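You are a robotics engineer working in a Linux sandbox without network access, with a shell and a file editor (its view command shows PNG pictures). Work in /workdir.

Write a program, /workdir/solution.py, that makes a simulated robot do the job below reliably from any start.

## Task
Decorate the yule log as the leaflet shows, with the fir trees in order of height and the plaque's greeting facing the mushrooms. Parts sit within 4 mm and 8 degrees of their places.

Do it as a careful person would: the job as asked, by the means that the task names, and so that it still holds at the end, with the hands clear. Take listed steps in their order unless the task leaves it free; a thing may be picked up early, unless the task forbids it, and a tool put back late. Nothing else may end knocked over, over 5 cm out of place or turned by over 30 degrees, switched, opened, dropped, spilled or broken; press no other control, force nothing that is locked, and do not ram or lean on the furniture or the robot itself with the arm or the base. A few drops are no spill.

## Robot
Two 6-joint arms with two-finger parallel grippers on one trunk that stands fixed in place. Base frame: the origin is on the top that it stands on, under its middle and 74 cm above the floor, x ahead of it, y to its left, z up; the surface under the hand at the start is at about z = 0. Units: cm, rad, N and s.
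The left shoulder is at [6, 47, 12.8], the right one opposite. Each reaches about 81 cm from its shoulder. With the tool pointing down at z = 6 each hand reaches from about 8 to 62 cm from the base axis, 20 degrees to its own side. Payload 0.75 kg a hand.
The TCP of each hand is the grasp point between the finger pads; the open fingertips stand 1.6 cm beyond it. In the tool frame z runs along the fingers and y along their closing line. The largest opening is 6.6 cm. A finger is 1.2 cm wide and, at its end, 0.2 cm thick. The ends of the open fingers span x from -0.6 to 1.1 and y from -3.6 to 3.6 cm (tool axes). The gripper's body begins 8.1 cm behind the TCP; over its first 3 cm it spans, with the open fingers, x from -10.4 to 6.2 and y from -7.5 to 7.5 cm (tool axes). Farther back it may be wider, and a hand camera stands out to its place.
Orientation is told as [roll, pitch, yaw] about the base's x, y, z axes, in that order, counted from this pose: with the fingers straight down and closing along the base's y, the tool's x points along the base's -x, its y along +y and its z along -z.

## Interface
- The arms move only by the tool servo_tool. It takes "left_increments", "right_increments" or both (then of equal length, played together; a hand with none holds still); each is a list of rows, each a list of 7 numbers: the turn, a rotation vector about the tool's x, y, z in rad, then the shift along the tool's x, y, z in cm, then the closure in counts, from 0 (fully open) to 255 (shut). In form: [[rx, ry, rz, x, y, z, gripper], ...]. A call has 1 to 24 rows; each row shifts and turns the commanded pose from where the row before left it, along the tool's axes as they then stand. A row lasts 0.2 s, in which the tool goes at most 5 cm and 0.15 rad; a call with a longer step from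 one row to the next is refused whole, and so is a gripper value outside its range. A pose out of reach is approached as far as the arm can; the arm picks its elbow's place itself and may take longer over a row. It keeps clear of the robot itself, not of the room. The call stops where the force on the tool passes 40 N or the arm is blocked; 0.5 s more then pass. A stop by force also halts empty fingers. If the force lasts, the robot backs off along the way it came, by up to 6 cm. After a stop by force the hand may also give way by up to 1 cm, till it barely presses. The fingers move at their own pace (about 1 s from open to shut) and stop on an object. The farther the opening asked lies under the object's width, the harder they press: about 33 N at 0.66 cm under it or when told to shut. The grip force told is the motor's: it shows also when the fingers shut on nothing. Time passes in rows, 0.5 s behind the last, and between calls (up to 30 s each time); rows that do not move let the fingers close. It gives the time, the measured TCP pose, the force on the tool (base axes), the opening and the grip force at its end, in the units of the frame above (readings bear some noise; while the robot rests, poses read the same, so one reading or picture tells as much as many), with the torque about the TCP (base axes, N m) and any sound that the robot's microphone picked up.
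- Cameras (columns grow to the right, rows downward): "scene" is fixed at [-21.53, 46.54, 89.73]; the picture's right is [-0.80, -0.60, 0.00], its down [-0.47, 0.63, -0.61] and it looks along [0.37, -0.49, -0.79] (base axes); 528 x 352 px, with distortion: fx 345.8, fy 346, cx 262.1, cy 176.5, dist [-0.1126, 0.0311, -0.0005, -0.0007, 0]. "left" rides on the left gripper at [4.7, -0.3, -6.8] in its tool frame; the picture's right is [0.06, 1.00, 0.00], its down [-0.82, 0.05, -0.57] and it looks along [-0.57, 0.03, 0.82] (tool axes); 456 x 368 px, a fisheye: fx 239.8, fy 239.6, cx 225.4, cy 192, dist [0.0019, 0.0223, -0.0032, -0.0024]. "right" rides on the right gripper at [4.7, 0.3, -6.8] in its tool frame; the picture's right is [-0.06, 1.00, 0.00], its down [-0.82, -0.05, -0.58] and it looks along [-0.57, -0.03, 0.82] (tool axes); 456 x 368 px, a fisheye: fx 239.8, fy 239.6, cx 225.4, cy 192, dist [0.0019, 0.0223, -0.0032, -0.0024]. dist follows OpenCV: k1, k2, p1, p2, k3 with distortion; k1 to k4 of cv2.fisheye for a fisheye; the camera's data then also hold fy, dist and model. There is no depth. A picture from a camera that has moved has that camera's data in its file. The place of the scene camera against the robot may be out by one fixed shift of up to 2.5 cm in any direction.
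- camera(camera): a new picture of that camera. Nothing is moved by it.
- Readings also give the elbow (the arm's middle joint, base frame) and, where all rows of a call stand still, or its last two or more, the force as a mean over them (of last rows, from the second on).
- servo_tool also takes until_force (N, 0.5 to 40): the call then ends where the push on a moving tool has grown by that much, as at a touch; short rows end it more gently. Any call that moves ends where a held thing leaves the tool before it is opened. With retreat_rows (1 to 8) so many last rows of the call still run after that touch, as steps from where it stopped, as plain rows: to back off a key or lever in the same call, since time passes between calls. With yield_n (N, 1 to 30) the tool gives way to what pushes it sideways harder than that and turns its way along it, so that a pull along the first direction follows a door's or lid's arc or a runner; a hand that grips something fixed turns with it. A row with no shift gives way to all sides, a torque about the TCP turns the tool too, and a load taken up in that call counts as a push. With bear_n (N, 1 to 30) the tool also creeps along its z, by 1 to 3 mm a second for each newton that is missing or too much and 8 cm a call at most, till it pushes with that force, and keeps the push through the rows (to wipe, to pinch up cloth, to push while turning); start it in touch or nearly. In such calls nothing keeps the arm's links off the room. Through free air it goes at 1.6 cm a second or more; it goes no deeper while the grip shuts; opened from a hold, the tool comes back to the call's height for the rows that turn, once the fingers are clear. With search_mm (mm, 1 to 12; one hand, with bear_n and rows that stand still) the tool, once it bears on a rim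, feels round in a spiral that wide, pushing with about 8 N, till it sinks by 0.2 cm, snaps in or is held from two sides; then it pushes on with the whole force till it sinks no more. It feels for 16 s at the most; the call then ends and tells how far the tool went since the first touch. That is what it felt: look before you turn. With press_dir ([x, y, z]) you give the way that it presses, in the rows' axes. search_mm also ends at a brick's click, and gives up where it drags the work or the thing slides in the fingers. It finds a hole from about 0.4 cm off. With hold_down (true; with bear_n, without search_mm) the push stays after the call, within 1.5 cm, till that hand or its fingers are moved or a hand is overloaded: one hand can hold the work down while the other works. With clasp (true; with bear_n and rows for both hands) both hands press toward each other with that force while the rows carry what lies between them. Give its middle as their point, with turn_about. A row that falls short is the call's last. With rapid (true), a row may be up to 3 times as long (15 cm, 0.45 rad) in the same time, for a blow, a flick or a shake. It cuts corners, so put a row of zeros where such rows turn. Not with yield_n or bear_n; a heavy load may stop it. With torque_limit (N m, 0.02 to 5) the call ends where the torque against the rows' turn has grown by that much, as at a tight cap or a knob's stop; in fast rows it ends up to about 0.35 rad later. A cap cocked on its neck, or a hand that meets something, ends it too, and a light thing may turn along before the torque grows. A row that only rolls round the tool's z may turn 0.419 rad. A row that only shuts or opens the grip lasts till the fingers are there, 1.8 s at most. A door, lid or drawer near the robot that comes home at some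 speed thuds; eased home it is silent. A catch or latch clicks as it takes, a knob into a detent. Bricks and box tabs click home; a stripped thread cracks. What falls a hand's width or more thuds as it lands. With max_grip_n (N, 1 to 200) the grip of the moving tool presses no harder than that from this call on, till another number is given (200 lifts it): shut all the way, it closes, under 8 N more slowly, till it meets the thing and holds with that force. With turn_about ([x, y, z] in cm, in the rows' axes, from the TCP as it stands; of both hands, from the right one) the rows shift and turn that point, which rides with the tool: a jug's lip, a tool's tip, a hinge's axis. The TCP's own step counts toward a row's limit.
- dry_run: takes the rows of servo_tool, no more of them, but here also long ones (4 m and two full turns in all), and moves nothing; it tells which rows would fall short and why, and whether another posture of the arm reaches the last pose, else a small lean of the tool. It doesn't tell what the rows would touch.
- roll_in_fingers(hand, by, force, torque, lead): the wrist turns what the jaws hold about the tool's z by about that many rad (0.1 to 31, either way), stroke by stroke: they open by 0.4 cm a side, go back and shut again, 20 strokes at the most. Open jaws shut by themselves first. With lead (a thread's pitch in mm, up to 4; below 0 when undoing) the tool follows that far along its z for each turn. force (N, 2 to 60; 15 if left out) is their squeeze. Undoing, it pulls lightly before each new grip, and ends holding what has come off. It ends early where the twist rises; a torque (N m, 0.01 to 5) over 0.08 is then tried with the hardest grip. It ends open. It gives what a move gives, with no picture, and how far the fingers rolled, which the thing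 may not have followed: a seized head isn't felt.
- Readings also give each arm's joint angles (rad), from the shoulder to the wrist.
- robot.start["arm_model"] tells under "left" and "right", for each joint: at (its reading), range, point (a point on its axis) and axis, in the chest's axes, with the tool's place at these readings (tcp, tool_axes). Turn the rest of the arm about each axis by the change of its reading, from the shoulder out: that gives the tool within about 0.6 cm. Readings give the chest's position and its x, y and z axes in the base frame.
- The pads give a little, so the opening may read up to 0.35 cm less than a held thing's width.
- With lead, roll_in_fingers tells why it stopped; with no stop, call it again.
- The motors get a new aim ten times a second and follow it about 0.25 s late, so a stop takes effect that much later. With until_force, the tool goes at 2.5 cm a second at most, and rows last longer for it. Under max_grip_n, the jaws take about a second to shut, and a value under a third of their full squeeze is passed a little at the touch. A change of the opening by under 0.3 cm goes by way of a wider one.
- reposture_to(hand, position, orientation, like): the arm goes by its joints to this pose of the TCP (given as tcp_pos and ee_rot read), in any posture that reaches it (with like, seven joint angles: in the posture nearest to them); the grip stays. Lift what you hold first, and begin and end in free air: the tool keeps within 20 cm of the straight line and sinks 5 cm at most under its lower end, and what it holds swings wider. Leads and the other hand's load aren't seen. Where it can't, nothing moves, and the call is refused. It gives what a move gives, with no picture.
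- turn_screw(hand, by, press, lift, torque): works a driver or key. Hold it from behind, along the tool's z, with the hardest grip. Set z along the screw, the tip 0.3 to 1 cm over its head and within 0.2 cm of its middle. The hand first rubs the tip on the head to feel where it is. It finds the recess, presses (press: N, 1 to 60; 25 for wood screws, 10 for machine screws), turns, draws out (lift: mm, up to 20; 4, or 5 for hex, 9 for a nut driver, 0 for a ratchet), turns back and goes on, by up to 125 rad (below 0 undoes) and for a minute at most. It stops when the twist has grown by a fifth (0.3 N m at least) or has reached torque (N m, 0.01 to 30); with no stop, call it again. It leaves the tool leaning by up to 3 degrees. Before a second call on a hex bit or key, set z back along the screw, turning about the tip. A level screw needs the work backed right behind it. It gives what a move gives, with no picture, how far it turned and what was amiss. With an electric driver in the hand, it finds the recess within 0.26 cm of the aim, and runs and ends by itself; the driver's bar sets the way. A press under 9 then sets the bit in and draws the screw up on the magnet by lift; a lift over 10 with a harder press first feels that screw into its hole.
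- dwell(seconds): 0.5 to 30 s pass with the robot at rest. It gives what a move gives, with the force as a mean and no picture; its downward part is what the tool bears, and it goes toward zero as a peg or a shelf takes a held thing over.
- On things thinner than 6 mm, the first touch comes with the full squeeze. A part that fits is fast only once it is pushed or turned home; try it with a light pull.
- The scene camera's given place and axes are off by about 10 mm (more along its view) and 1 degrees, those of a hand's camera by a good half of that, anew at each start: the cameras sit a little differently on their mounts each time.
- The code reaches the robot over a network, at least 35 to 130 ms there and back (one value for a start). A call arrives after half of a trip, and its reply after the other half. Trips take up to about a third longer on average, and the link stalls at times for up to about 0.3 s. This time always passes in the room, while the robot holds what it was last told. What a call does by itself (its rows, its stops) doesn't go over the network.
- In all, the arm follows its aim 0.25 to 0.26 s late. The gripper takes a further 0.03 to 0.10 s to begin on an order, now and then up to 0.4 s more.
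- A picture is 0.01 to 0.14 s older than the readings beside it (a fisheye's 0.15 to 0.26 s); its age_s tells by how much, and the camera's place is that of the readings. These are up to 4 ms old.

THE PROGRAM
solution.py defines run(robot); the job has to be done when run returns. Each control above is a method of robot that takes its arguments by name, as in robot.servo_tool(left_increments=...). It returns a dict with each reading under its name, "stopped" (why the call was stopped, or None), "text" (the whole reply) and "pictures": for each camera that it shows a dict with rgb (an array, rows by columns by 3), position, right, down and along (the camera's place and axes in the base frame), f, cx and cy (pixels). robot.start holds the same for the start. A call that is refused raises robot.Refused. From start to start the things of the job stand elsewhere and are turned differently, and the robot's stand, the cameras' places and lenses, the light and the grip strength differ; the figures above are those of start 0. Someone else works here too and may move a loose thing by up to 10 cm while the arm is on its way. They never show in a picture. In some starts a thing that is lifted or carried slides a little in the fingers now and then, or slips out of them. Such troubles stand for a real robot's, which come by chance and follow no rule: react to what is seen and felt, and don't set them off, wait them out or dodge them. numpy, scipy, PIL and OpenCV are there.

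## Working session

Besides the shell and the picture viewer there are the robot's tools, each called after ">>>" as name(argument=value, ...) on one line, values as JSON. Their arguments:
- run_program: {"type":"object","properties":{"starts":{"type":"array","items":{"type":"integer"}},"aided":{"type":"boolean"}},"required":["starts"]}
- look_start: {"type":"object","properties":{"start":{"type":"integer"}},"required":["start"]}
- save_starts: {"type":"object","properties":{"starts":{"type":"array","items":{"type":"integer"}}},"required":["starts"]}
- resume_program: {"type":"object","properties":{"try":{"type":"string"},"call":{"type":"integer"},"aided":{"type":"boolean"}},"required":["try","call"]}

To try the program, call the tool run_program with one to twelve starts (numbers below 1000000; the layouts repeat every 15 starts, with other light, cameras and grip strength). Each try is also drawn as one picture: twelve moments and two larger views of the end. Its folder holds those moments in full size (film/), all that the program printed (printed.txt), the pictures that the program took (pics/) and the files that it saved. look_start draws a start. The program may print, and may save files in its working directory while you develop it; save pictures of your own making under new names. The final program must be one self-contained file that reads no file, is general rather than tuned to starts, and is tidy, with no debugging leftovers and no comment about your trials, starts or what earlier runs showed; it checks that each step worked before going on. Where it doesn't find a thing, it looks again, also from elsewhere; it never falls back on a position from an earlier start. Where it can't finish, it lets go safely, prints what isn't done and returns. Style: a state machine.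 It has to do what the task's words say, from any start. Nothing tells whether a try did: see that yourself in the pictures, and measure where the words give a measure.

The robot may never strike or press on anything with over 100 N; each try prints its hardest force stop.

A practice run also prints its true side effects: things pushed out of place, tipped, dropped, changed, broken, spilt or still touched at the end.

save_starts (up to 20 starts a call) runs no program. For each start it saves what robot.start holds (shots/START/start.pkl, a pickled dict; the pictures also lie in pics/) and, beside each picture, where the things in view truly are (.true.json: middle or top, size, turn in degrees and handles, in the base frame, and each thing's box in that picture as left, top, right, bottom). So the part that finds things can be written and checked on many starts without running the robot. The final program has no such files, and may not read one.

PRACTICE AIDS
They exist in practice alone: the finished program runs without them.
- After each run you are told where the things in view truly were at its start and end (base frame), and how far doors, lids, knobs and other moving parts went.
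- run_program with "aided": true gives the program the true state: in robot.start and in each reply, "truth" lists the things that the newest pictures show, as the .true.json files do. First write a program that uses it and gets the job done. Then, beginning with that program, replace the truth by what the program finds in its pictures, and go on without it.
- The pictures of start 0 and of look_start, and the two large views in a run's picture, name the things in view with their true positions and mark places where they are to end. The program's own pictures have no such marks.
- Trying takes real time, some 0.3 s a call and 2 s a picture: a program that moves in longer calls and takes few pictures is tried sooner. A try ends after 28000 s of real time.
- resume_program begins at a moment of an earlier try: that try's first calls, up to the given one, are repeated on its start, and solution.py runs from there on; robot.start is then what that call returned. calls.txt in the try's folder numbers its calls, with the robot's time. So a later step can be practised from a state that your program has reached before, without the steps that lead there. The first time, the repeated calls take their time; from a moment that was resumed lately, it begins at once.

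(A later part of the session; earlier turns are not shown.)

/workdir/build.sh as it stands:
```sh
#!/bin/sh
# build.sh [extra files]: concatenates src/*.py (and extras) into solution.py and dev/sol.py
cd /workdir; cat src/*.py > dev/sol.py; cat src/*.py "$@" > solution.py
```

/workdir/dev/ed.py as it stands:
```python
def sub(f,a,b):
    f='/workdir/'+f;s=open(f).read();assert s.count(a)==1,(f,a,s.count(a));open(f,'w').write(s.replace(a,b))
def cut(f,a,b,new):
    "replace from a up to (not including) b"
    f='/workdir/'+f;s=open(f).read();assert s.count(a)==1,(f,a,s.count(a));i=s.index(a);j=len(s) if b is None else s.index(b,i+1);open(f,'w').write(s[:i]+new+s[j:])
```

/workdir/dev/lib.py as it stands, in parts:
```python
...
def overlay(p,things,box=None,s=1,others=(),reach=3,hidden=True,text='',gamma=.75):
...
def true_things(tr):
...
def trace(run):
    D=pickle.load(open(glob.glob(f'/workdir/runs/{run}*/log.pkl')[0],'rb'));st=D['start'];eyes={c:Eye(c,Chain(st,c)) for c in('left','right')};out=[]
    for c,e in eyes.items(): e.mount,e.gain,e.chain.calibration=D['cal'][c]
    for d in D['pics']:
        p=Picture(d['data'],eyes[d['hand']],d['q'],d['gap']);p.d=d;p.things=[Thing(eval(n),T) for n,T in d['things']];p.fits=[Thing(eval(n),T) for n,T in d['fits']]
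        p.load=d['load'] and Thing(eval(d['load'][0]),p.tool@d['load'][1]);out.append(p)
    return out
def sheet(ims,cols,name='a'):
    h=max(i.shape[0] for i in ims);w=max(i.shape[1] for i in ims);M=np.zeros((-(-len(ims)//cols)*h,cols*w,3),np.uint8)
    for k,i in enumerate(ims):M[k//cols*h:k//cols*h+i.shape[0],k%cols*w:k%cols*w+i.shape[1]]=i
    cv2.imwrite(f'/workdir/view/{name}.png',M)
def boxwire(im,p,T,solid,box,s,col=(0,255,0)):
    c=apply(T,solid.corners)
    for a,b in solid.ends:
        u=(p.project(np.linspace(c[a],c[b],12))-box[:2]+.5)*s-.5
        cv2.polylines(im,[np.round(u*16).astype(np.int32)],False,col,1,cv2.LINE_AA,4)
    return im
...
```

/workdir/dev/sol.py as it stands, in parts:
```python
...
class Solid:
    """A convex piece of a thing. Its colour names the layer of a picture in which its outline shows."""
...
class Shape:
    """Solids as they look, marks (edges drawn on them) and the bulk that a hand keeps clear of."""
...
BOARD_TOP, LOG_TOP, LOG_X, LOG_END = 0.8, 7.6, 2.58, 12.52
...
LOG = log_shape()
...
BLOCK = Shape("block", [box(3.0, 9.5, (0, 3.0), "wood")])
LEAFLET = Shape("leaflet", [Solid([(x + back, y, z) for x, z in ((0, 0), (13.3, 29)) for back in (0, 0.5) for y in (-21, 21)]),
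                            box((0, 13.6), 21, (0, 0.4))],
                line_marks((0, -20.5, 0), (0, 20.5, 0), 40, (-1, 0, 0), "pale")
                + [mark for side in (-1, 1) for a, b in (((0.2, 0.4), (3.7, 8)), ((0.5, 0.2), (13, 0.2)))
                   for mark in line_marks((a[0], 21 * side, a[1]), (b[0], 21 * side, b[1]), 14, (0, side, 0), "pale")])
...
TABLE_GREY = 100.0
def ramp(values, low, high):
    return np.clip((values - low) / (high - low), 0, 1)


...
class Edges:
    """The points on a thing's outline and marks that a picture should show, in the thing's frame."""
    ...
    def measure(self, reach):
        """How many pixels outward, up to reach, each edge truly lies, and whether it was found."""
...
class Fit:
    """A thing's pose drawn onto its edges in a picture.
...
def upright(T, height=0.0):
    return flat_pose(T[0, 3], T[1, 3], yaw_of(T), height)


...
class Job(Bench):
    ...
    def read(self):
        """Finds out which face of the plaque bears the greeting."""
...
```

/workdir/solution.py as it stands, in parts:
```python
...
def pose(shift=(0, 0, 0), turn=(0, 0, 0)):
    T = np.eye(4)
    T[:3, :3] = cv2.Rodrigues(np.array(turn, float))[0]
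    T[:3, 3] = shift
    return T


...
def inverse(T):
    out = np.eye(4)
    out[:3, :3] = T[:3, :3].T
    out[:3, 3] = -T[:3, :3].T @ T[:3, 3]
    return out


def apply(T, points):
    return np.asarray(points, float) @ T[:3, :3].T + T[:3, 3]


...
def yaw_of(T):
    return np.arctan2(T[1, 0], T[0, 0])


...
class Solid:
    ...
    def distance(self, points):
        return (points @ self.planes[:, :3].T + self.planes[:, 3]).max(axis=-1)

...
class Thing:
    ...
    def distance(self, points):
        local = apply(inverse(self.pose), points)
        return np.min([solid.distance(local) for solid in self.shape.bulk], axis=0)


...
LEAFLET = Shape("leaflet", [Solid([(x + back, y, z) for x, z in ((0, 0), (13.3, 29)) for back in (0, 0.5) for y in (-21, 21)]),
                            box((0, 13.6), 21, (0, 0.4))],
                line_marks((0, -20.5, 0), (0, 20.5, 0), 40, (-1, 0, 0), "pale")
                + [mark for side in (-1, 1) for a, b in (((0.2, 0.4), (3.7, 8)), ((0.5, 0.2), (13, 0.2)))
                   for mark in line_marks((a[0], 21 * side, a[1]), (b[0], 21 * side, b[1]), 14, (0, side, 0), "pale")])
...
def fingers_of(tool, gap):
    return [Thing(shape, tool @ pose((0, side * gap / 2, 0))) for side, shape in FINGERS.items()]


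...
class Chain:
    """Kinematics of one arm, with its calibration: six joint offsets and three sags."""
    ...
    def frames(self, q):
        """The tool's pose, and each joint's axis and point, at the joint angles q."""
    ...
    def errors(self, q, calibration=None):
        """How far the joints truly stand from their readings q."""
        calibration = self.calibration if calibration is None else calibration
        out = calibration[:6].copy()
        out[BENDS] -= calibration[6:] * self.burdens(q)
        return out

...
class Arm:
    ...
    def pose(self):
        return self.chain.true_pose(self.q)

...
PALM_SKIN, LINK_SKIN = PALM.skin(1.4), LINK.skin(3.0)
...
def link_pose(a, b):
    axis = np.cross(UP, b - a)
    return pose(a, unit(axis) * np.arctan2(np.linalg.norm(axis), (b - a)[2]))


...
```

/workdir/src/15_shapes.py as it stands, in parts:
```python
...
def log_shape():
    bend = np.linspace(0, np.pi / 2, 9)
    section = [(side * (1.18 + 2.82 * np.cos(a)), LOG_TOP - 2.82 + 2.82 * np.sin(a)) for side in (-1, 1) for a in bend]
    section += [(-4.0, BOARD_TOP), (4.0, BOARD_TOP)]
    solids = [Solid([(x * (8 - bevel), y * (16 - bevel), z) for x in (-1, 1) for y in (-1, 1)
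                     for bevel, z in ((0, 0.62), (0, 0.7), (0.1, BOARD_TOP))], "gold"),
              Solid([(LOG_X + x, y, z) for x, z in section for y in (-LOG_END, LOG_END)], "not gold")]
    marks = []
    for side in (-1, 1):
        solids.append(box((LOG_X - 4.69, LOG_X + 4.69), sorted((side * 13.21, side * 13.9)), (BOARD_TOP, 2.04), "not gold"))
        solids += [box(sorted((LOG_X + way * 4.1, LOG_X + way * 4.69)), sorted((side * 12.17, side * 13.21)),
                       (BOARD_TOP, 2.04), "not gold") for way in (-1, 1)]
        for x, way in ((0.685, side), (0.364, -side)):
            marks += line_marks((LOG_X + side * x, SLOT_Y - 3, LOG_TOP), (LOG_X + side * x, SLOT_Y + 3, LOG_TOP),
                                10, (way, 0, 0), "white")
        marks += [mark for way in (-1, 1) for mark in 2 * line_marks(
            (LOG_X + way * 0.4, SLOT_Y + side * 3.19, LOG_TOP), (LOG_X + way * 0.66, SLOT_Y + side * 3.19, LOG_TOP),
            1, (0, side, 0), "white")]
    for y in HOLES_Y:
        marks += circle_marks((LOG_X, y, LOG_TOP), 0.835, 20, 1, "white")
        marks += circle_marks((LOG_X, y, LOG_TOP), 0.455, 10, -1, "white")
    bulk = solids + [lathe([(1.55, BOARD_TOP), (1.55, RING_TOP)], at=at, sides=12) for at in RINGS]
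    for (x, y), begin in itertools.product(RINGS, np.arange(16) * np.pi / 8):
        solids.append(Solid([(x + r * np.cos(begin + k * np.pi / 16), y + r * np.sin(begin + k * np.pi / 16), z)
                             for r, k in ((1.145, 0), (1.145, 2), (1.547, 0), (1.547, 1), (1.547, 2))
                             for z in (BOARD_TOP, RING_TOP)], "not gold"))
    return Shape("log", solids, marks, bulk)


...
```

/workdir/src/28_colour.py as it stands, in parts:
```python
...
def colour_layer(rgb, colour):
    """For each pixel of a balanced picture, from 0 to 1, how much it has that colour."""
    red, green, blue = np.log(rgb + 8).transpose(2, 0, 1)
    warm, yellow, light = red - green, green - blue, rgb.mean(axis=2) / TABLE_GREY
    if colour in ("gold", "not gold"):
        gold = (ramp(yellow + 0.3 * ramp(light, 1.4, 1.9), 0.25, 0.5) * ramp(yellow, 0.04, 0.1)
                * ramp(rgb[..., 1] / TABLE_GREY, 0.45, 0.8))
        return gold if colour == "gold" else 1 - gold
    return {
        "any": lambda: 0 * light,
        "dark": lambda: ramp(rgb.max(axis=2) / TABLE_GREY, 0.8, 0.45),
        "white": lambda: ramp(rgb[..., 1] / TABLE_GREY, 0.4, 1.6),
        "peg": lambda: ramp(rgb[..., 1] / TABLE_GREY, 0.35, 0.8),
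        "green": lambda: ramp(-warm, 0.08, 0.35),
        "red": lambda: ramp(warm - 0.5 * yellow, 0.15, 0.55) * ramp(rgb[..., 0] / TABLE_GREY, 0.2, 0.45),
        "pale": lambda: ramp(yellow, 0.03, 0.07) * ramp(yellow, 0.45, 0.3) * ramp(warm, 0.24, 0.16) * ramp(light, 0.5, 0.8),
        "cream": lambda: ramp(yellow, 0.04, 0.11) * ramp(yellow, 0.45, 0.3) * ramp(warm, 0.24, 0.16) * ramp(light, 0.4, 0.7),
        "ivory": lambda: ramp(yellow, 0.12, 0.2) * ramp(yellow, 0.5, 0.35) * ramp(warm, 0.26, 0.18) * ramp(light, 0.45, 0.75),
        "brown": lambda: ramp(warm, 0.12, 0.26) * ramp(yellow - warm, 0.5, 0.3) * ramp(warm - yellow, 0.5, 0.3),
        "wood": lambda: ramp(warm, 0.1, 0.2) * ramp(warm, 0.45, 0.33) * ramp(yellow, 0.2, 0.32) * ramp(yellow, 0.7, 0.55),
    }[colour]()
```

```bash
cd /workdir; grep -n "== inspect" -A48 runs/015_start22/trace.txt | grep -v "move" | cut -c1-170 | head -60; grep -n "insert.*cap" -A22 runs/015_start22/trace.txt | cut -c1-170 | sed -n 1,26p
```

```text
720:== inspect left cap cpu 130 t 1104.7
723-  pic 111 left tcp [11.36  8.17 20.39] gap 6.6 believed [11.08  6.18  4.18] truth cap [11.6, 6.4, 4.3] yaw -38.0 tilt 0 onlog [-4.9  8.7  4.3]
726-  pic 112 right tcp [ 11.19 -12.76  20.2 ] gap 6.55 believed [11.08  6.18  4.18] truth cap [11.6, 6.4, 4.3] yaw -38.0 tilt 0 onlog [-4.9  8.7  4.3]
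727-    fit log 182/186 mm [-1.4   1.24  0.58] deg [0.1 0.  0.1]
728-    fit plate 35/50 mm [-0.03 -0.16 -0.07] deg [0.09 0.12 0.23]
729-    fit plate 35/50 mm [ 0.11 -0.59 -0.26] deg [-0.22  0.1   0.5 ]
730-    fit log 179/186 mm [ 0.21 -1.71 -0.43] deg [-0.08  0.08 -0.13]
731-    fit plate 8/9 mm [-0.29 -0.12 -0.32] deg [ 0.12 -0.05 -0.06]
732-    fit plate 8/9 mm [-0.28 -0.18 -0.98] deg [ 0.45  0.18 -0.19]
733-    fit log 187/191 mm [0.35 1.71 0.13] deg [ 0.1  -0.01  0.12]
734-    fit plate 13/15 mm [ 0.63 -0.13 -0.54] deg [0.12 0.3  0.04]
735-    fit plate 15/15 mm [-0.05 -0.46 -1.27] deg [ 2.08  1.54 -0.59]
736-    fit log 180/186 mm [-0.35 -1.72 -0.06] deg [-0.08  0.09 -0.12]
737-    fit plate 41/50 mm [ 0.39 -0.15 -0.28] deg [-0.03  0.06 -0.15]
738-    fit plate 41/50 mm [ 0.2  -0.36 -0.56] deg [-0.18  0.07 -0.28]
739-    fit log 187/191 mm [-0.11  1.61  0.48] deg [ 0.09 -0.01  0.12]
740-    fit tree 49/49 mm [-0.82 -0.08  0.07] deg [-0.07 -0.    0.01]
741-    fit tree 50/50 mm [-1.7  -0.97 -0.45] deg [-0.85  0.71  0.18]
742-    fit log 179/185 mm [ 0.16 -1.51 -0.37] deg [-0.08  0.09 -0.11]
743-    fit tree 21/21 mm [ 0.12 -0.08  0.03] deg [0.14 0.02 0.  ]
744-    fit tree 15/17 mm [ 0.76 -0.46 -0.61] deg [ 0.74  0.37 -0.06]
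745-    fit log 188/192 mm [0.03 1.44 0.28] deg [ 0.11 -0.    0.1 ]
746-    fit tree 33/34 mm [-0.68  0.55  0.2 ] deg [-0.1  -0.16  0.01]
747-    fit tree 34/34 mm [-2.24  0.51  0.09] deg [-0.15  1.38  0.22]
748-    fit log 182/185 mm [ 0.06 -1.18 -0.49] deg [-0.09  0.09 -0.07]
749-    fit tree 27/27 mm [ 0.02 -0.23 -0.04] deg [ 0.07 -0.09 -0.01]
750-    fit tree 26/27 mm [ 1.13 -1.87 -0.76] deg [-0.69 -0.79 -0.05]
751-    fit log 182/184 mm [ 0.11  0.8  -0.03] deg [ 0.16 -0.01  0.1 ]
752-    fit tree 27/30 mm [-0.5   0.27  0.2 ] deg [-0.04 -0.23 -0.  ]
753-    fit tree 28/30 mm [-1.1  -0.09 -0.58] deg [-0.23 -1.22 -0.2 ]
754-    fit log 134/136 mm [ 0.02 -0.22 -0.88] deg [-0.24  0.07 -0.08]
755-    fit tree 25/28 mm [-0.25 -0.24  0.03] deg [ 0.08 -0.22 -0.01]
756-    fit tree 28/29 mm [ 0.61 -0.91  0.2 ] deg [-0.76 -1.46  0.17]
757-    fit log 119/122 mm [ 0.06 -1.23 -0.49] deg [0.16 0.03 0.03]
758-    fit plaque 26/29 mm [-0.34  0.58 -0.19] deg [-0.31  0.36  0.25]
759-    fit plaque 25/29 mm [-0.04 -0.02 -0.84] deg [-2.33  0.89  1.08]
760-    fit log 108/114 mm [-0.18 -0.46 -0.19] deg [-0.13  0.07 -0.03]
761-    fit plaque 22/25 mm [-0.48 -0.16  0.24] deg [ 0.08  0.09 -0.05]
762-    fit plaque 24/24 mm [ 1.4  1.6 -4.3] deg [-3.26 -6.27 -5.36]
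763-    fit log 56/59 mm [ 0.75  3.05 -1.47] deg [0.07 0.08 0.15]
764-    fit cap 3/7 mm [-0.05 -0.17  0.  ] deg [ 0.01 -0.   -0.01]
765-    fit cap 7/9 mm [ 0.74 -1.17  0.21] deg [0.05 0.91 0.03]
766-    fit log 14/35 mm [-1.04  1.14  1.04] deg [-0.05  0.02 -0.06]
767-    fit log 20/45 mm [ 1.57 -0.89  1.32] deg [-0.05  0.01 -0.1 ]
768-    fit log 14/33 mm [-1.27  1.12  1.04] deg [-0.05  0.02 -0.11]
546:== insert middle cap cpu 104 t 848.8
547-  move right 2 by [-0.12 -0.09 -0.54] miss mm [-0.16 -0.2  -1.21] deg 0.1
548-  pic 89 right tcp [11.09  0.03  6.34] gap 3.31 believed [10.74  0.01  5.57] truth cap [11.2, 0.2, 5.5] yaw -22.0 tilt 0 onlog [-5.3  2.5  5.5]
549-    fit cap 55/59 mm [ 0.02  0.   -0.01] deg [ 0.01 -0.   -0.  ]
550-    fit cap 55/59 mm [ 0.05  0.   -0.04] deg [ 0.02 -0.23 -0.01]
551-    fit log 181/187 mm [-0.16 -0.19  1.28] deg [-0.1  -0.09  0.  ]
552-    => onlog [-5.34  2.46  5.44] lean 0.1
553-  move right 1 by [ 0.01  0.03 -0.21] miss mm [0.06 0.35 0.72] deg 0.1
554-  move right 2 by [-0.01 -0.04 -0.36] miss mm [0.27 0.55 0.06] deg 0.1
555-  move right 2 by [-0.03 -0.06 -0.36] miss mm [0.39 0.35 0.31] deg 0.3
556-  move right 2 by [-0.04 -0.03 -0.39] miss mm [-0.11  0.16  0.49] deg 0.1
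557-  move right 2 by [ 0.01 -0.02 -0.4 ] miss mm [0.41 1.66 3.61] deg 0.5
558-== release middle cap cpu 104 t 861.0
559-  move right 1 by [0. 0. 0.] miss mm [ 0.19 -0.3   0.5 ] deg 0.1
560-  move right 5 by [-0.  -0.   4.5] miss mm [-0.23 -0.7  -1.86] deg 0.3
561-== verify middle cap cpu 104 t 866.3
562-  pic 90 right tcp [11.2   0.1   9.46] gap 4.42 believed [10.75  0.04  4.18] truth cap [11.2, 0.3, 4.3] yaw -22.0 tilt 0 onlog [-5.3  2.6  4.3]
563-    fit log 220/239 mm [-0.06  0.64  0.8 ] deg [ 0.01 -0.07 -0.03]
564-    fit cap 46/48 mm [ 0.35  0.48 -0.08] deg [-0.09 -0.03  0.03]
565-    fit cap 46/48 mm [0.41 0.48 0.01] deg [-0.75 -1.02  0.56]
566-== choose middle cap cpu 104 t 866.3
567-== fetch right cap cpu 110 t 866.3
568-  move right 20 by [ -9.08 -34.22  -3.01] miss mm [-1.94  1.22 -1.17] deg 0.6
--
587:== insert right cap cpu 113 t 912.1
588-  move right 2 by [-0.15  0.22 -0.35] miss mm [ 0.63 -0.91 -1.29] deg 0.5
```

```bash
cd /workdir; ls -la --time-style=full-iso solution.py runs/015_start0/trace.txt runs/015_start22/trace.txt | cut -c30-; sed -n 769,830p runs/015_start22/trace.txt | grep -v "fit log" | cut -c1-150 | head -30; cd dev; cat > t20.py <<'E'
from lib import *
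import sys
for run,pairs in (('015_start0',[133,137,147,149]),('015_start22',[40,132,150,162,163,182])):
    D=pickle.load(open(f'/workdir/runs/{run}/log.pkl','rb'));st=D['start'];ch={c:Chain(st,c) for c in('left','right')}
    for c in ch: ch[c].calibration=D['cal'][c][2]
    lf=[Thing(LEAFLET,T) for n,T in D['pics'][30]['things'] if n=='LEAFLET'][0]
    tr=true_things([x for x in D['pics'][0]['truth'] if 'leaflet' in x['name']])[0]
    print(run,'believed',lf.pose[:2,3],np.degrees(yaw_of(lf.pose)),'true',tr.pose[:2,3],np.degrees(yaw_of(tr.pose)))
    for k,(name,q0,path,q1,_,free,load,state) in enumerate(D['moves']):
        best=(9,)
        P=np.vstack([q0,path])
        for a,b in zip(P,P[1:]):
            for q in np.linspace(a,b,3)[1:]:
                tool,_,j=ch[name].frames(q+ch[name].errors(q))
                if tool[0,3]<15 and j[4,0]<15: continue
                for tag,pts in (('palm',apply(tool,PALM_SKIN)),('fing',np.vstack([apply(f.pose,f.shape.bulk[0].corners) for f in fingers_of(tool,6.6)])),('link',apply(link_pose(j[2],j[4]),LINK_SKIN))):
                    d=tr.distance(pts);i=d.argmin()
                    if d[i]<best[0]: best=(round(d[i],2),tag,pts[i],apply(inverse(tool),pts[i]))
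        if best[0]<1.9: print(k,name,state,len(path),best)
E
python t20.py
```

```text
3 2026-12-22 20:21:56.185549140 +0000 runs/015_start0/trace.txt
5 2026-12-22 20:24:47.323056743 +0000 runs/015_start22/trace.txt
5 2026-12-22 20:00:51.453325357 +0000 solution.py
  move right 8 by [  6.81 -21.24   5.8 ] miss mm [-0.63  1.28  0.88] deg 0.8
  move left 10 by [ -8.54 -27.27 -11.86] miss mm [ 0.23 -1.8  -1.01] deg 0.8
  pic 113 left tcp [ 9.63  6.39 14.11] gap 6.6 believed [11.02  6.6   4.18] truth cap [11.6, 6.4, 4.3] yaw -38.0 tilt 0 onlog [-4.9  8.7  4.3]
  move left 7 by [ 0.9  -1.15  0.13] miss mm [-1.15  0.43  2.16] deg 0.3
  pic 114 left tcp [10.37  5.32 14.49] gap 6.6 believed [11.02  6.6   4.18] truth cap [11.6, 6.4, 4.3] yaw -38.0 tilt 0 onlog [-4.9  8.7  4.3]
  move left 11 by [-0.72  5.03 -0.98] miss mm [-0.13  0.27 -1.39] deg 0.4
  pic 115 left tcp [ 9.65 10.31 13.38] gap 6.6 believed [11.02  6.6   4.18] truth cap [11.6, 6.4, 4.3] yaw -38.0 tilt 0 onlog [-4.9  8.7  4.3]
## TROUBLE inspect left cap the left cap does not sit in its place
== recover left cap cpu 138 t 1147.2
  move left 1 by [0. 0. 0.] miss mm [0.   0.31 0.33] deg 0.1
  move left 3 by [-0. -0.  3.] miss mm [-0.42 -0.14 -1.76] deg 0.5
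  move left 9 by [ 8.39 23.67  9.76] miss mm [ 0.44 -1.89  1.13] deg 1.0
  move right 1 by [0. 0. 0.] miss mm [-0.3   0.2  -0.39] deg 0.1
== choose left cap cpu 139 t 1160.3
== search left cap cpu 139 t 1160.3
  move left 11 by [ -5.63 -26.05  -7.06] miss mm [-0.78  0.96  0.84] deg 0.3
  pic 116 left tcp [12.32  7.83 19.14] gap 6.6
  move left 20 by [ 1.2  -2.14 -0.2 ] miss mm [ 1.2  -0.12 -0.13] deg 0.2
  pic 117 left tcp [13.57  5.67 18.95] gap 6.6
  move left 12 by [-3.01  3.55 -0.  ] miss mm [-1.35  1.53 -1.  ] deg 0.3
  pic 118 left tcp [10.38  9.3  18.87] gap 6.6
  move left 9 by [ 0.34 -5.34 -0.86] miss mm [-0.62 -0.7  -0.57] deg 0.1
  pic 119 left tcp [10.68  3.89 17.95] gap 6.6
  move left 11 by [ 7.32 30.11  8.05] miss mm [-0.59  1.3  -1.95] deg 0.6
  move right 14 by [-10.84  27.78  -8.05] miss mm [-0.05  0.46 -1.27] deg 0.7
  pic 120 right tcp [ 7.09 -6.17 17.86] gap 6.55
  move right 10 by [10.87  4.46  1.08] miss mm [-0.65  0.04  1.22] deg 0.2
  pic 121 right tcp [17.88 -1.67 19.06] gap 6.55
  move right 11 by [ 4.62  0.76 -0.11] miss mm [0.31 1.04 1.95] deg 0.6
  pic 122 right tcp [22.39 -0.91 19.13] gap 6.55
015_start0 believed [27.37 -1.6 ] -0.1298192398257688 true [27.8 -2.1] 0.0
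015_start22 believed [29.16 -7.78] 2.2058832276649016 true [29.4  -8.24] 2.0000000000000027
396 right search 20 (np.float64(1.85), 'palm', array([ 39.99, -30.74,  25.72]), array([ 0.11,  7.8 , -6.9 ]))
```

```bash
cd /workdir/dev; cat > t20.py <<'E'
from lib import *
import sys
for run,pairs in (('015_start0',[133,137,147,149]),('015_start22',[40,132,150,162,163,182])):
    D=pickle.load(open(f'/workdir/runs/{run}/log.pkl','rb'));st=D['start'];ch={c:Chain(st,c) for c in('left','right')}
    for c in ch: ch[c].calibration=D['cal'][c][2]
    tr=true_things([x for x in D['pics'][0]['truth'] if 'leaflet' in x['name']])[0]
    if run=='015_start0':print([x for x in D['pics'][0]['truth'] if 'leaflet' in x['name']])
    # map pics to move index
    mi=[];k=0
    for p in D['pics']:
        c=[(np.abs(m[3]-p['q']).max(),i) for i,m in enumerate(D['moves']) if m[0]==p['hand'] and k<=i<k+40]
        k=min(c)[1];mi.append(k)
    for n in pairs:
        prev=max(i for i in range(n) if any('leaflet' in x['name'] for x in D['pics'][i]['truth']))
        best={}
        for k in range(mi[prev]+1,mi[n]+1):
            name,q0,path,q1,_,free,load,state=D['moves'][k]
            P=np.vstack([q0,path])
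            for a,b in zip(P,P[1:]):
                for q in np.linspace(a,b,3)[1:]:
                    tool,_,j=ch[name].frames(q+ch[name].errors(q))
                    for tag,pts in (('hand',np.vstack([apply(tool,PALM_SKIN)]+[apply(f.pose,f.shape.bulk[0].corners) for f in fingers_of(tool,6.6)])),('link',apply(link_pose(j[2],j[4]),LINK_SKIN)),('upper',np.linspace(j[1],j[2],20))):
                        d=tr.distance(pts);i=d.argmin()
                        if d[i]<best.get(tag,(99,))[0]: best[tag]=(round(float(d[i]),1),k,name,pts[i].round(1).tolist(),apply(inverse(tool),pts[i]).round(1).tolist())
        print(run,prev,n,best['hand'],best['link'][:4],best['upper'][0])
E
python t20.py
```

```text
[{'name': 'yule log leaflet', 'centre': [34.6, -2.1, 14.5], 'size': [42.0, 13.6, 29.0], 'yaw': -90.0, 'tilt': 0, 'foot_top_z': [0.0, 29.0]}]Traceback (most recent call last):
  File "/workdir/dev/t20.py", line 12, in <module>
    k=min(c)[1];mi.append(k)
      ~~~^^^
ValueError: min() iterable argument is empty
```

```bash
cd /workdir/dev; python - <<'E'
from ed import *
sub('dev/t20.py',"""    mi=[];k=0
    for p in D['pics']:
        c=[(np.abs(m[3]-p['q']).max(),i) for i,m in enumerate(D['moves']) if m[0]==p['hand'] and k<=i<k+40]
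        k=min(c)[1];mi.append(k)""","""    lines=open(f'/workdir/runs/{run}/trace.txt').read().split('\\n');k=sum(m[7]=='survey' for m in D['moves'])-1;mi={}
    for l in lines:
        if l.startswith('  move'):k+=1
        if l.startswith('  pic'):mi[int(l.split()[1])]=k""")
E
python t20.py
```

```text
[{'name': 'yule log leaflet', 'centre': [34.6, -2.1, 14.5], 'size': [42.0, 13.6, 29.0], 'yaw': -90.0, 'tilt': 0, 'foot_top_z': [0.0, 29.0]}]
015_start0 132 133 (2.0, 395, 'left', [35.8, 14.8, 22.2], [-2.0, -5.8, -3.0]) (10.0, 395, 'left', [33.2, 26.4, 35.8]) 25.2
015_start0 136 137 (2.2, 401, 'left', [33.4, 3.6, 17.5], [0.8, -3.5, 1.6]) (10.9, 401, 'left', [33.2, 0.6, 37.8]) 20.0
015_start0 146 147 (2.9, 414, 'right', [36.7, -15.1, 26.2], [-2.0, 5.8, -3.0]) (12.8, 414, 'right', [32.4, -14.2, 40.8]) 21.5
015_start0 148 149 (2.2, 416, 'right', [33.4, -16.4, 17.5], [0.8, -3.5, 1.6]) (10.9, 416, 'right', [32.7, -19.0, 36.7]) 22.2
015_start22 39 40 (2.0, 97, 'right', [36.7, -24.9, 19.5], [2.6, -7.8, -9.6]) (5.7, 97, 'right', [37.4, -33.5, 29.1]) 22.5
015_start22 131 132 (2.1, 361, 'left', [40.1, 5.1, 29.2], [2.6, 7.8, -6.9]) (11.6, 361, 'left', [34.8, 5.0, 40.6]) 24.8
015_start22 149 150 (2.6, 382, 'right', [38.9, -14.8, 26.3], [-3.0, 7.8, -6.9]) (12.5, 382, 'right', [32.6, -15.1, 36.5]) 22.8
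015_start22 161 162 (1.9, 396, 'right', [40.0, -30.7, 25.7], [0.1, 7.8, -6.9]) (11.2, 396, 'right', [35.2, -31.6, 37.7]) 24.3
015_start22 162 163 (1.9, 398, 'right', [39.7, -29.0, 25.4], [2.0, 7.8, -6.9]) (11.2, 398, 'right', [35.2, -31.6, 37.7]) 24.3
015_start22 181 182 (2.3, 427, 'left', [40.0, 14.6, 30.4], [-0.5, -7.8, -7.5]) (11.7, 427, 'left', [35.1, 13.2, 40.7]) 28.3
```

```bash
cd /workdir/dev; python - <<'E'
from lib import *
P=trace('015_start22');ims=[]
for n in (0,1,8,9,132,162):
    p=P[n];tr=true_things([x for x in P[0].d['truth'] if 'leaflet' in x['name']])[0]
    im=overlay(p,[],None,1,text=str(n))
    for s in LEAFLET.solids: boxwire(im,p,tr.pose,s,np.array([0,0]),1)
    ims.append(im);print(n,p.tool[:3,3],p.tool[:3,2],p.tool[:3,0],[ (x['centre'],x['tilt']) for x in p.d['truth'] if 'leaflet' in x['name']])
sheet(ims,3)
E
```

```text
0 [17.53 36.65 27.87] [-0.09  0.19 -0.98] [-0.32  0.92  0.21] [([36.2, -8.0, 14.5], 0)]
1 [ 17.18 -36.24  27.89] [-0.09 -0.16 -0.98] [-0.31 -0.93  0.18] [([36.2, -8.0, 14.5], 0)]
8 [16.96 14.75 25.  ] [ 0.08  0.03 -1.  ] [-1.    0.01 -0.08] [([36.2, -8.0, 14.5], 0)]
9 [11.76 28.82 24.05] [-0.1   0.04 -0.99] [-0.99  0.01  0.1 ] [([36.2, -8.0, 14.5], 0)]
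132 [32.1   3.07 22.81] [ 0.03 -0.17 -0.98] [-0.17  0.97 -0.17] [([36.9, -7.8, 14.6], 0)]
162 [ 32.58 -33.47  18.99] [ 0.03 -0.17 -0.98] [-0.17  0.97 -0.18] [([37.2, -8.2, 14.5], 0)]
```

View /workdir/view/a.png

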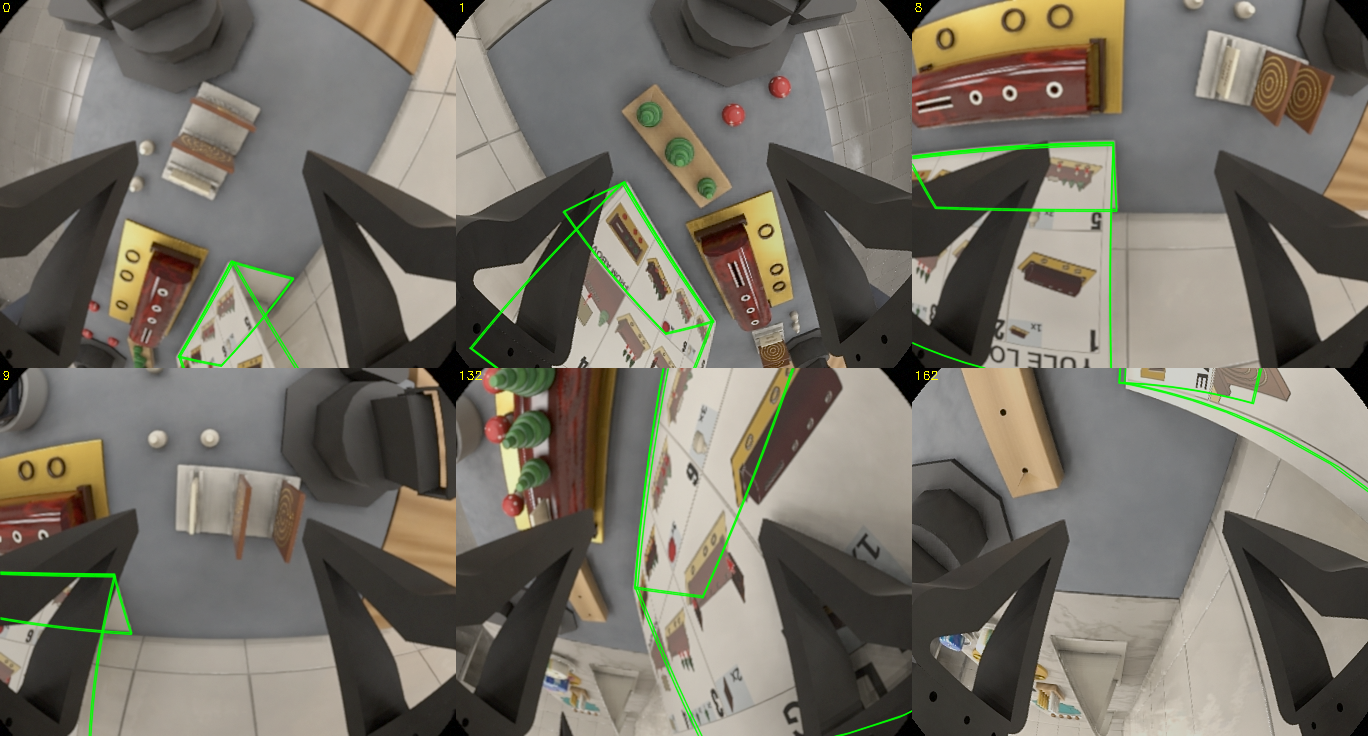

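```bash
cd /workdir/dev; python - <<'E'
from lib import *
P=trace('015_start22');ims=[]
tr=true_things([x for x in P[0].d['truth'] if 'leaflet' in x['name']])[0]
for n in (9,0,162):
    p=P[n]
    im=overlay(p,[],None,1,text=str(n))
    for top,col in ((13.3,(0,255,0)),(10.5,(0,255,255)),(7.8,(0,0,255))):
        s=Solid([(x + back, y, z) for x, z in ((0, 0), (top, 29)) for back in (0, 0.05) for y in (-21, 21)])
        boxwire(im,p,tr.pose,s,np.array([0,0]),1,col)
    ims.append(im)
sheet(ims,3)
import json
for s in (0,1,2):
  for c in ('scene',):
    f=glob.glob(f'/workdir/shots/{s}/pics/*{c}.true.json')[0];d=json.load(open(f));print([x for x in (d if isinstance(d,list) else d.get('things',d)) if 'leaflet' in x['name']])
E
```

```text
[{'name': 'yule log leaflet', 'centre': [34.6, -2.1, 14.5], 'size': [42.0, 13.6, 29.0], 'yaw': -90.0, 'tilt': 0, 'foot_top_z': [0.0, 29.0], 'box': [144, 73, 275, 223]}]
[{'name': 'yule log leaflet', 'centre': [35.2, -2.6, 14.5], 'size': [42.0, 13.6, 29.0], 'yaw': -90.0, 'tilt': 0, 'foot_top_z': [0.0, 29.0], 'box': [247, 83, 365, 220]}]
[{'name': 'yule log leaflet', 'centre': [36.8, 0.6, 14.5], 'size': [42.0, 13.6, 29.0], 'yaw': -91.0, 'tilt': 0, 'foot_top_z': [0.0, 29.0], 'box': [103, 60, 242, 217]}]
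```

View /workdir/view/a.png

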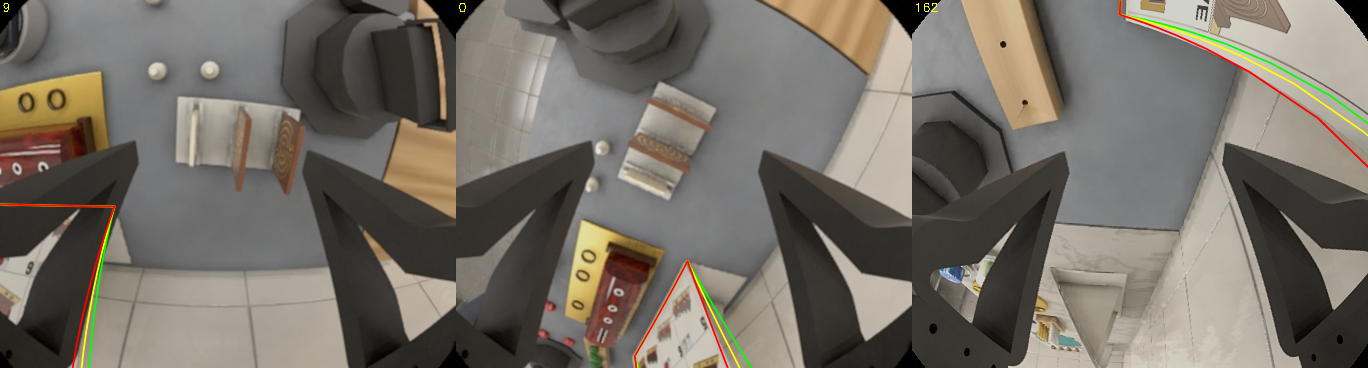

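```bash
cd /workdir/dev; python - <<'E'
from ed import *
sub('src/15_shapes.py',"((0, 0), (13.3, 29))","((0, 0), (7.7, 29))")
sub('src/15_shapes.py',"(((0.2, 0.4), (3.7, 8)),","(((0.1, 0.4), (2.15, 8)),")
E
cd ..; ./build.sh dev/trace.py; cd dev; cat > t21.py <<'E'
from lib import *
import sol
old=sol.colour_layer
def new(rgb,colour):
    if colour in('gold','not gold'):
        red, green, blue = np.log(rgb + 8).transpose(2, 0, 1)
        warm, yellow, light = red - green, green - blue, rgb.mean(axis=2) / TABLE_GREY
        gold=ramp(yellow-warm+0.3*ramp(light,1.4,1.9),0.1,0.45)*ramp(yellow,0.04,0.1)
        if MODE==1 and colour=='gold': return old(rgb,colour)
        if MODE==3: gold=np.maximum(gold,old(rgb,'gold')) if colour=='not gold' else gold
        return gold if colour=='gold' else 1-gold
    return old(rgb,colour)
def board(z0,half=0):
    s=LOG.solids[:]
    s[0]=Solid([(x * (8+half - bevel), y * (16+half - bevel), z) for x in (-1, 1) for y in (-1, 1) for bevel, z in (*z0, (0, 0.7), (0.1, BOARD_TOP))], "gold")
    return Shape('log',s,list(zip(*LOG.marks)),LOG.bulk)
V={0:(old,LOG),1:(new,LOG),2:(new,board([(0,0)])),3:(new,board([(0.1,0),(0,.1)]))}
R={m:[] for m in V}
for run in ('013_start5','014_start22','015_start0','015_start22','013_start7'):
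    P=trace(run);last=None
    for n,p in enumerate(P):
        f=[t for t in p.fits if t.shape is LOG]
        if not f or p.d['state'] not in('carry','verify','insert','lower') or n%2: continue
        ld=[t for t in p.fits if t.shape is not LOG][:1] if p.load else []
        oth=[t for t in p.things if t.shape is not LOG]+ld
        for MODE,(fn,sh) in V.items():
            sol.colour_layer=fn;p.layers={}
            fit=Fit(p,Thing(sh,upright(f[0].pose)),(0.4, 0.4, 0.25, 0.006, 0.006, 0.02), (10, 6, 4, 3, 2, 2),oth)
            e=Edges(p,Thing(sh,fit.pose),oth);d,ok=e.measure(2);g=ok&(abs(d)<1.3)
            R[MODE].append((fit.share,g[e.colours=='gold'].mean() if (e.colours=='gold').any() else np.nan,g[e.colours=='not gold'].mean() if (e.colours=='not gold').any() else np.nan,np.median(abs(d[ok])),*fit.pose[:3,3]))
for m in V:
    a=np.array(R[m]);print(m,len(a),'share mean/min/p10',a[:,0].mean().round(3),np.sort(a[:,0])[:5],'gold',np.nanmean(a[:,1]).round(3),'not',np.nanmean(a[:,2]).round(3),'res',a[:,3].mean().round(3),'diff mm',10*(a[:,4:]-np.array(R[0])[:,4:]).mean(0),10*(a[:,4:]-np.array(R[0])[:,4:]).std(0))
E
time python t21.py
```

```text
0 42 share mean/min/p10 0.811 [0.41 0.57 0.58 0.62 0.62] gold 0.933 not 0.708 res 0.236 diff mm [0. 0. 0.] [0. 0. 0.]
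1 42 share mean/min/p10 0.852 [0.56 0.57 0.62 0.63 0.63] gold 0.935 not 0.8 res 0.218 diff mm [-0.06  0.02 -0.09] [0.31 0.11 0.16]
2 42 share mean/min/p10 0.85 [0.62 0.64 0.65 0.66 0.68] gold 0.941 not 0.788 res 0.247 diff mm [ 0.05  0.02 -0.13] [0.34 0.23 0.34]
3 42 share mean/min/p10 0.855 [0.64 0.65 0.68 0.68 0.68] gold 0.952 not 0.794 res 0.22 diff mm [ 0.03  0.02 -0.14] [0.41 0.23 0.39]
real	0m44.893s
user	0m41.913s
sys	0m2.747s
```

```bash
cd /workdir/dev; python - <<'E'
from ed import *
cut('src/28_colour.py','        gold = (ramp(yellow + 0.3','        return gold if',"        gold = ramp(yellow - warm + 0.3 * ramp(light, 1.4, 1.9), 0.1, 0.45) * ramp(yellow, 0.04, 0.1)\n")
sub('src/15_shapes.py',"((0, 0.62), (0, 0.7), (0.1, BOARD_TOP))","((0.1, 0), (0, 0.1), (0, 0.7), (0.1, BOARD_TOP))")
E
cd ..; ./build.sh dev/trace.py; cd dev; python - <<'E'
from lib import *
R=[]
for run in ('013_start5','015_start0','015_start22','013_start7'):
    P=trace(run)
    for n,p in enumerate(P):
        f=[t for t in p.fits if t.shape is LOG]
        if not f or p.d['state'] not in('carry','verify','insert','lower'): continue
        ld=[t for t in p.fits if t.shape is not LOG][:1] if p.load else []
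        oth=[t for t in p.things if t.shape is not LOG]+ld
        fit=Fit(p,Thing(LOG,upright(f[0].pose)),(0.4, 0.4, 0.25, 0.006, 0.006, 0.02), (10, 6, 4, 3, 2, 2),oth)
        R.append((fit.share,run,n,p,fit,oth))
R.sort(key=lambda r:r[0]);print([(round(r[0],2),r[1][4:],r[2]) for r in R[:24]])
seen=set();ims=[]
for r in R:
    k=(r[1],r[3].d['seat'])
    if k in seen or len(ims)>=6: continue
    seen.add(k);ims.append(overlay(r[3],[Thing(LOG,r[4].pose)],None,1,others=r[5],text=f'{r[1]} {r[2]} {r[0]:.2f}'))
sheet(ims,3)
E
```

```text
[(0.65, 'start0', 64), (0.68, 'start22', 64), (0.69, 'start22', 63), (0.71, 'start0', 63), (0.71, 'start0', 71), (0.73, 'start22', 71), (0.74, 'start0', 70), (0.75, 'start22', 70), (0.76, 'start0', 69), (0.77, 'start22', 59), (0.77, 'start0', 96), (0.77, 'start22', 104), (0.78, 'start22', 109), (0.78, 'start22', 69), (0.78, 'start22', 102), (0.78, 'start0', 65), (0.79, 'start0', 89), (0.79, 'start0', 82), (0.8, 'start22', 31), (0.8, 'start22', 84), (0.8, 'start22', 108), (0.81, 'start22', 33), (0.82, 'start22', 103), (0.82, 'start0', 31)]
```

View /workdir/view/a.png

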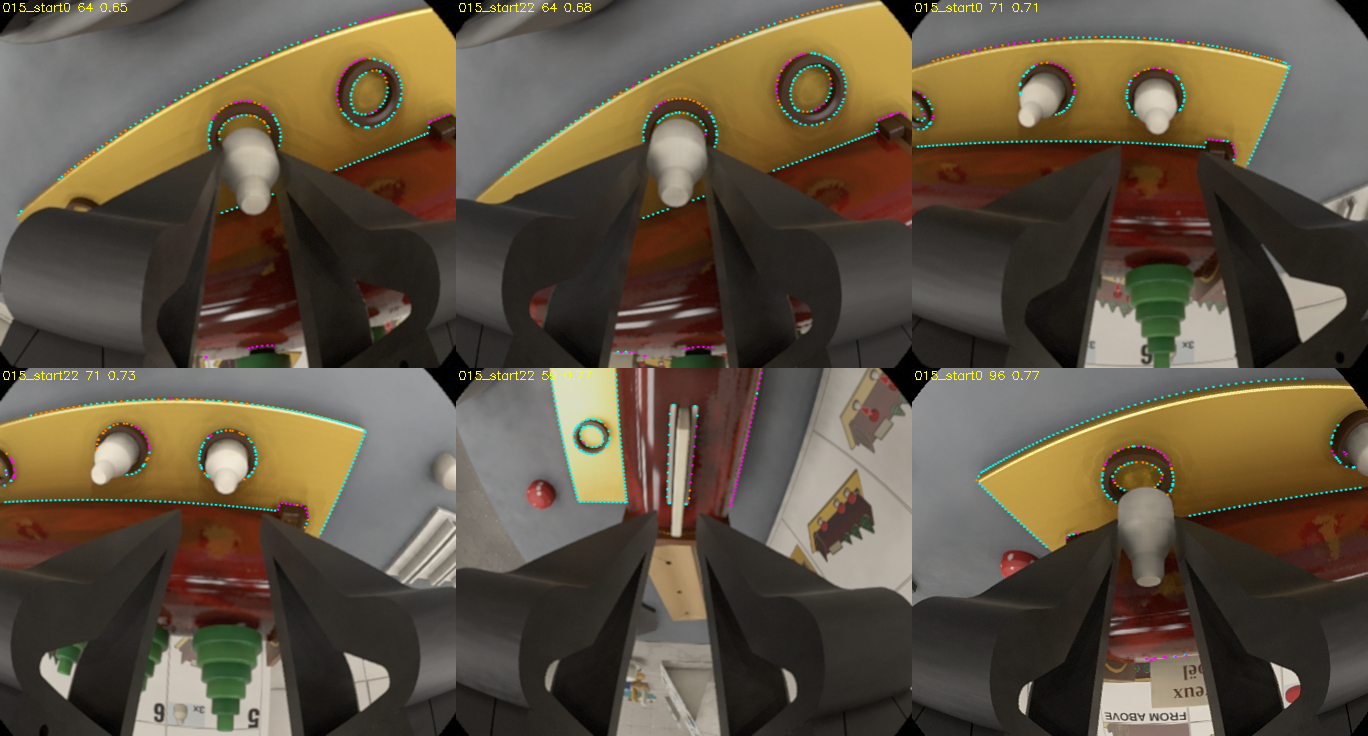

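```bash
cd /workdir/dev; python - <<'E'
from ed import *
sub('src/28_colour.py','else 1 - gold','else 1 - gold * ramp(green, 2.7, 4.9)')
E
cd ..; ./build.sh dev/trace.py; cd dev; cat > t22.py <<'E'
from lib import *
R=[]
for run in ('013_start5','015_start0','015_start22','013_start7'):
    P=trace(run)
    for n,p in enumerate(P):
        f=[t for t in p.fits if t.shape is LOG]
        if not f or p.d['state'] not in('carry','verify','insert','lower'): continue
        ld=[t for t in p.fits if t.shape is not LOG][:1] if p.load else []
        oth=[t for t in p.things if t.shape is not LOG]+ld
        fit=Fit(p,Thing(LOG,upright(f[0].pose)),(0.4, 0.4, 0.25, 0.006, 0.006, 0.02), (10, 6, 4, 3, 2, 2),oth)
        R.append((fit.share,run,n,p,fit,oth))
R.sort(key=lambda r:r[0]);print([(round(r[0],2),r[1][4:],r[2]) for r in R[:14]],np.mean([r[0] for r in R]))
E
python t22.py; cat t12.py | head -40
```

```text
[(0.77, 'start22', 59), (0.81, 'start22', 64), (0.81, 'start22', 71), (0.82, 'start22', 109), (0.82, 'start0', 71), (0.83, 'start22', 63), (0.84, 'start22', 104), (0.85, 'start22', 84), (0.85, 'start0', 64), (0.86, 'start0', 82), (0.86, 'start0', 65), (0.86, 'start0', 63), (0.86, 'start0', 43), (0.86, 'start22', 102)] 0.9308613210408365
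from lib import *
for s in range(12):
    eyes,P,tr,lg=calibrated(s);T=true_things(tr);A=P['left']+P['right'];oth=[t for t in T if t.shape in(LOG,LEAFLET)]
    rack=find_holder(A,RACK,oth);ps=find_in_holder(A,rack,*HOLDERS[RACK],oth);pl=[t for t in ps if t.shape is PLAQUE][0];tp=[t for t in T if t.shape is PLAQUE][0]
    sg=np.sign(pl.pose[:3,1]@tp.pose[:3,1])
    print(s,[lettering(A,pl,side*sg,oth+[rack]+[t for t in ps if t is not pl]) for side in(-1,1)])
```

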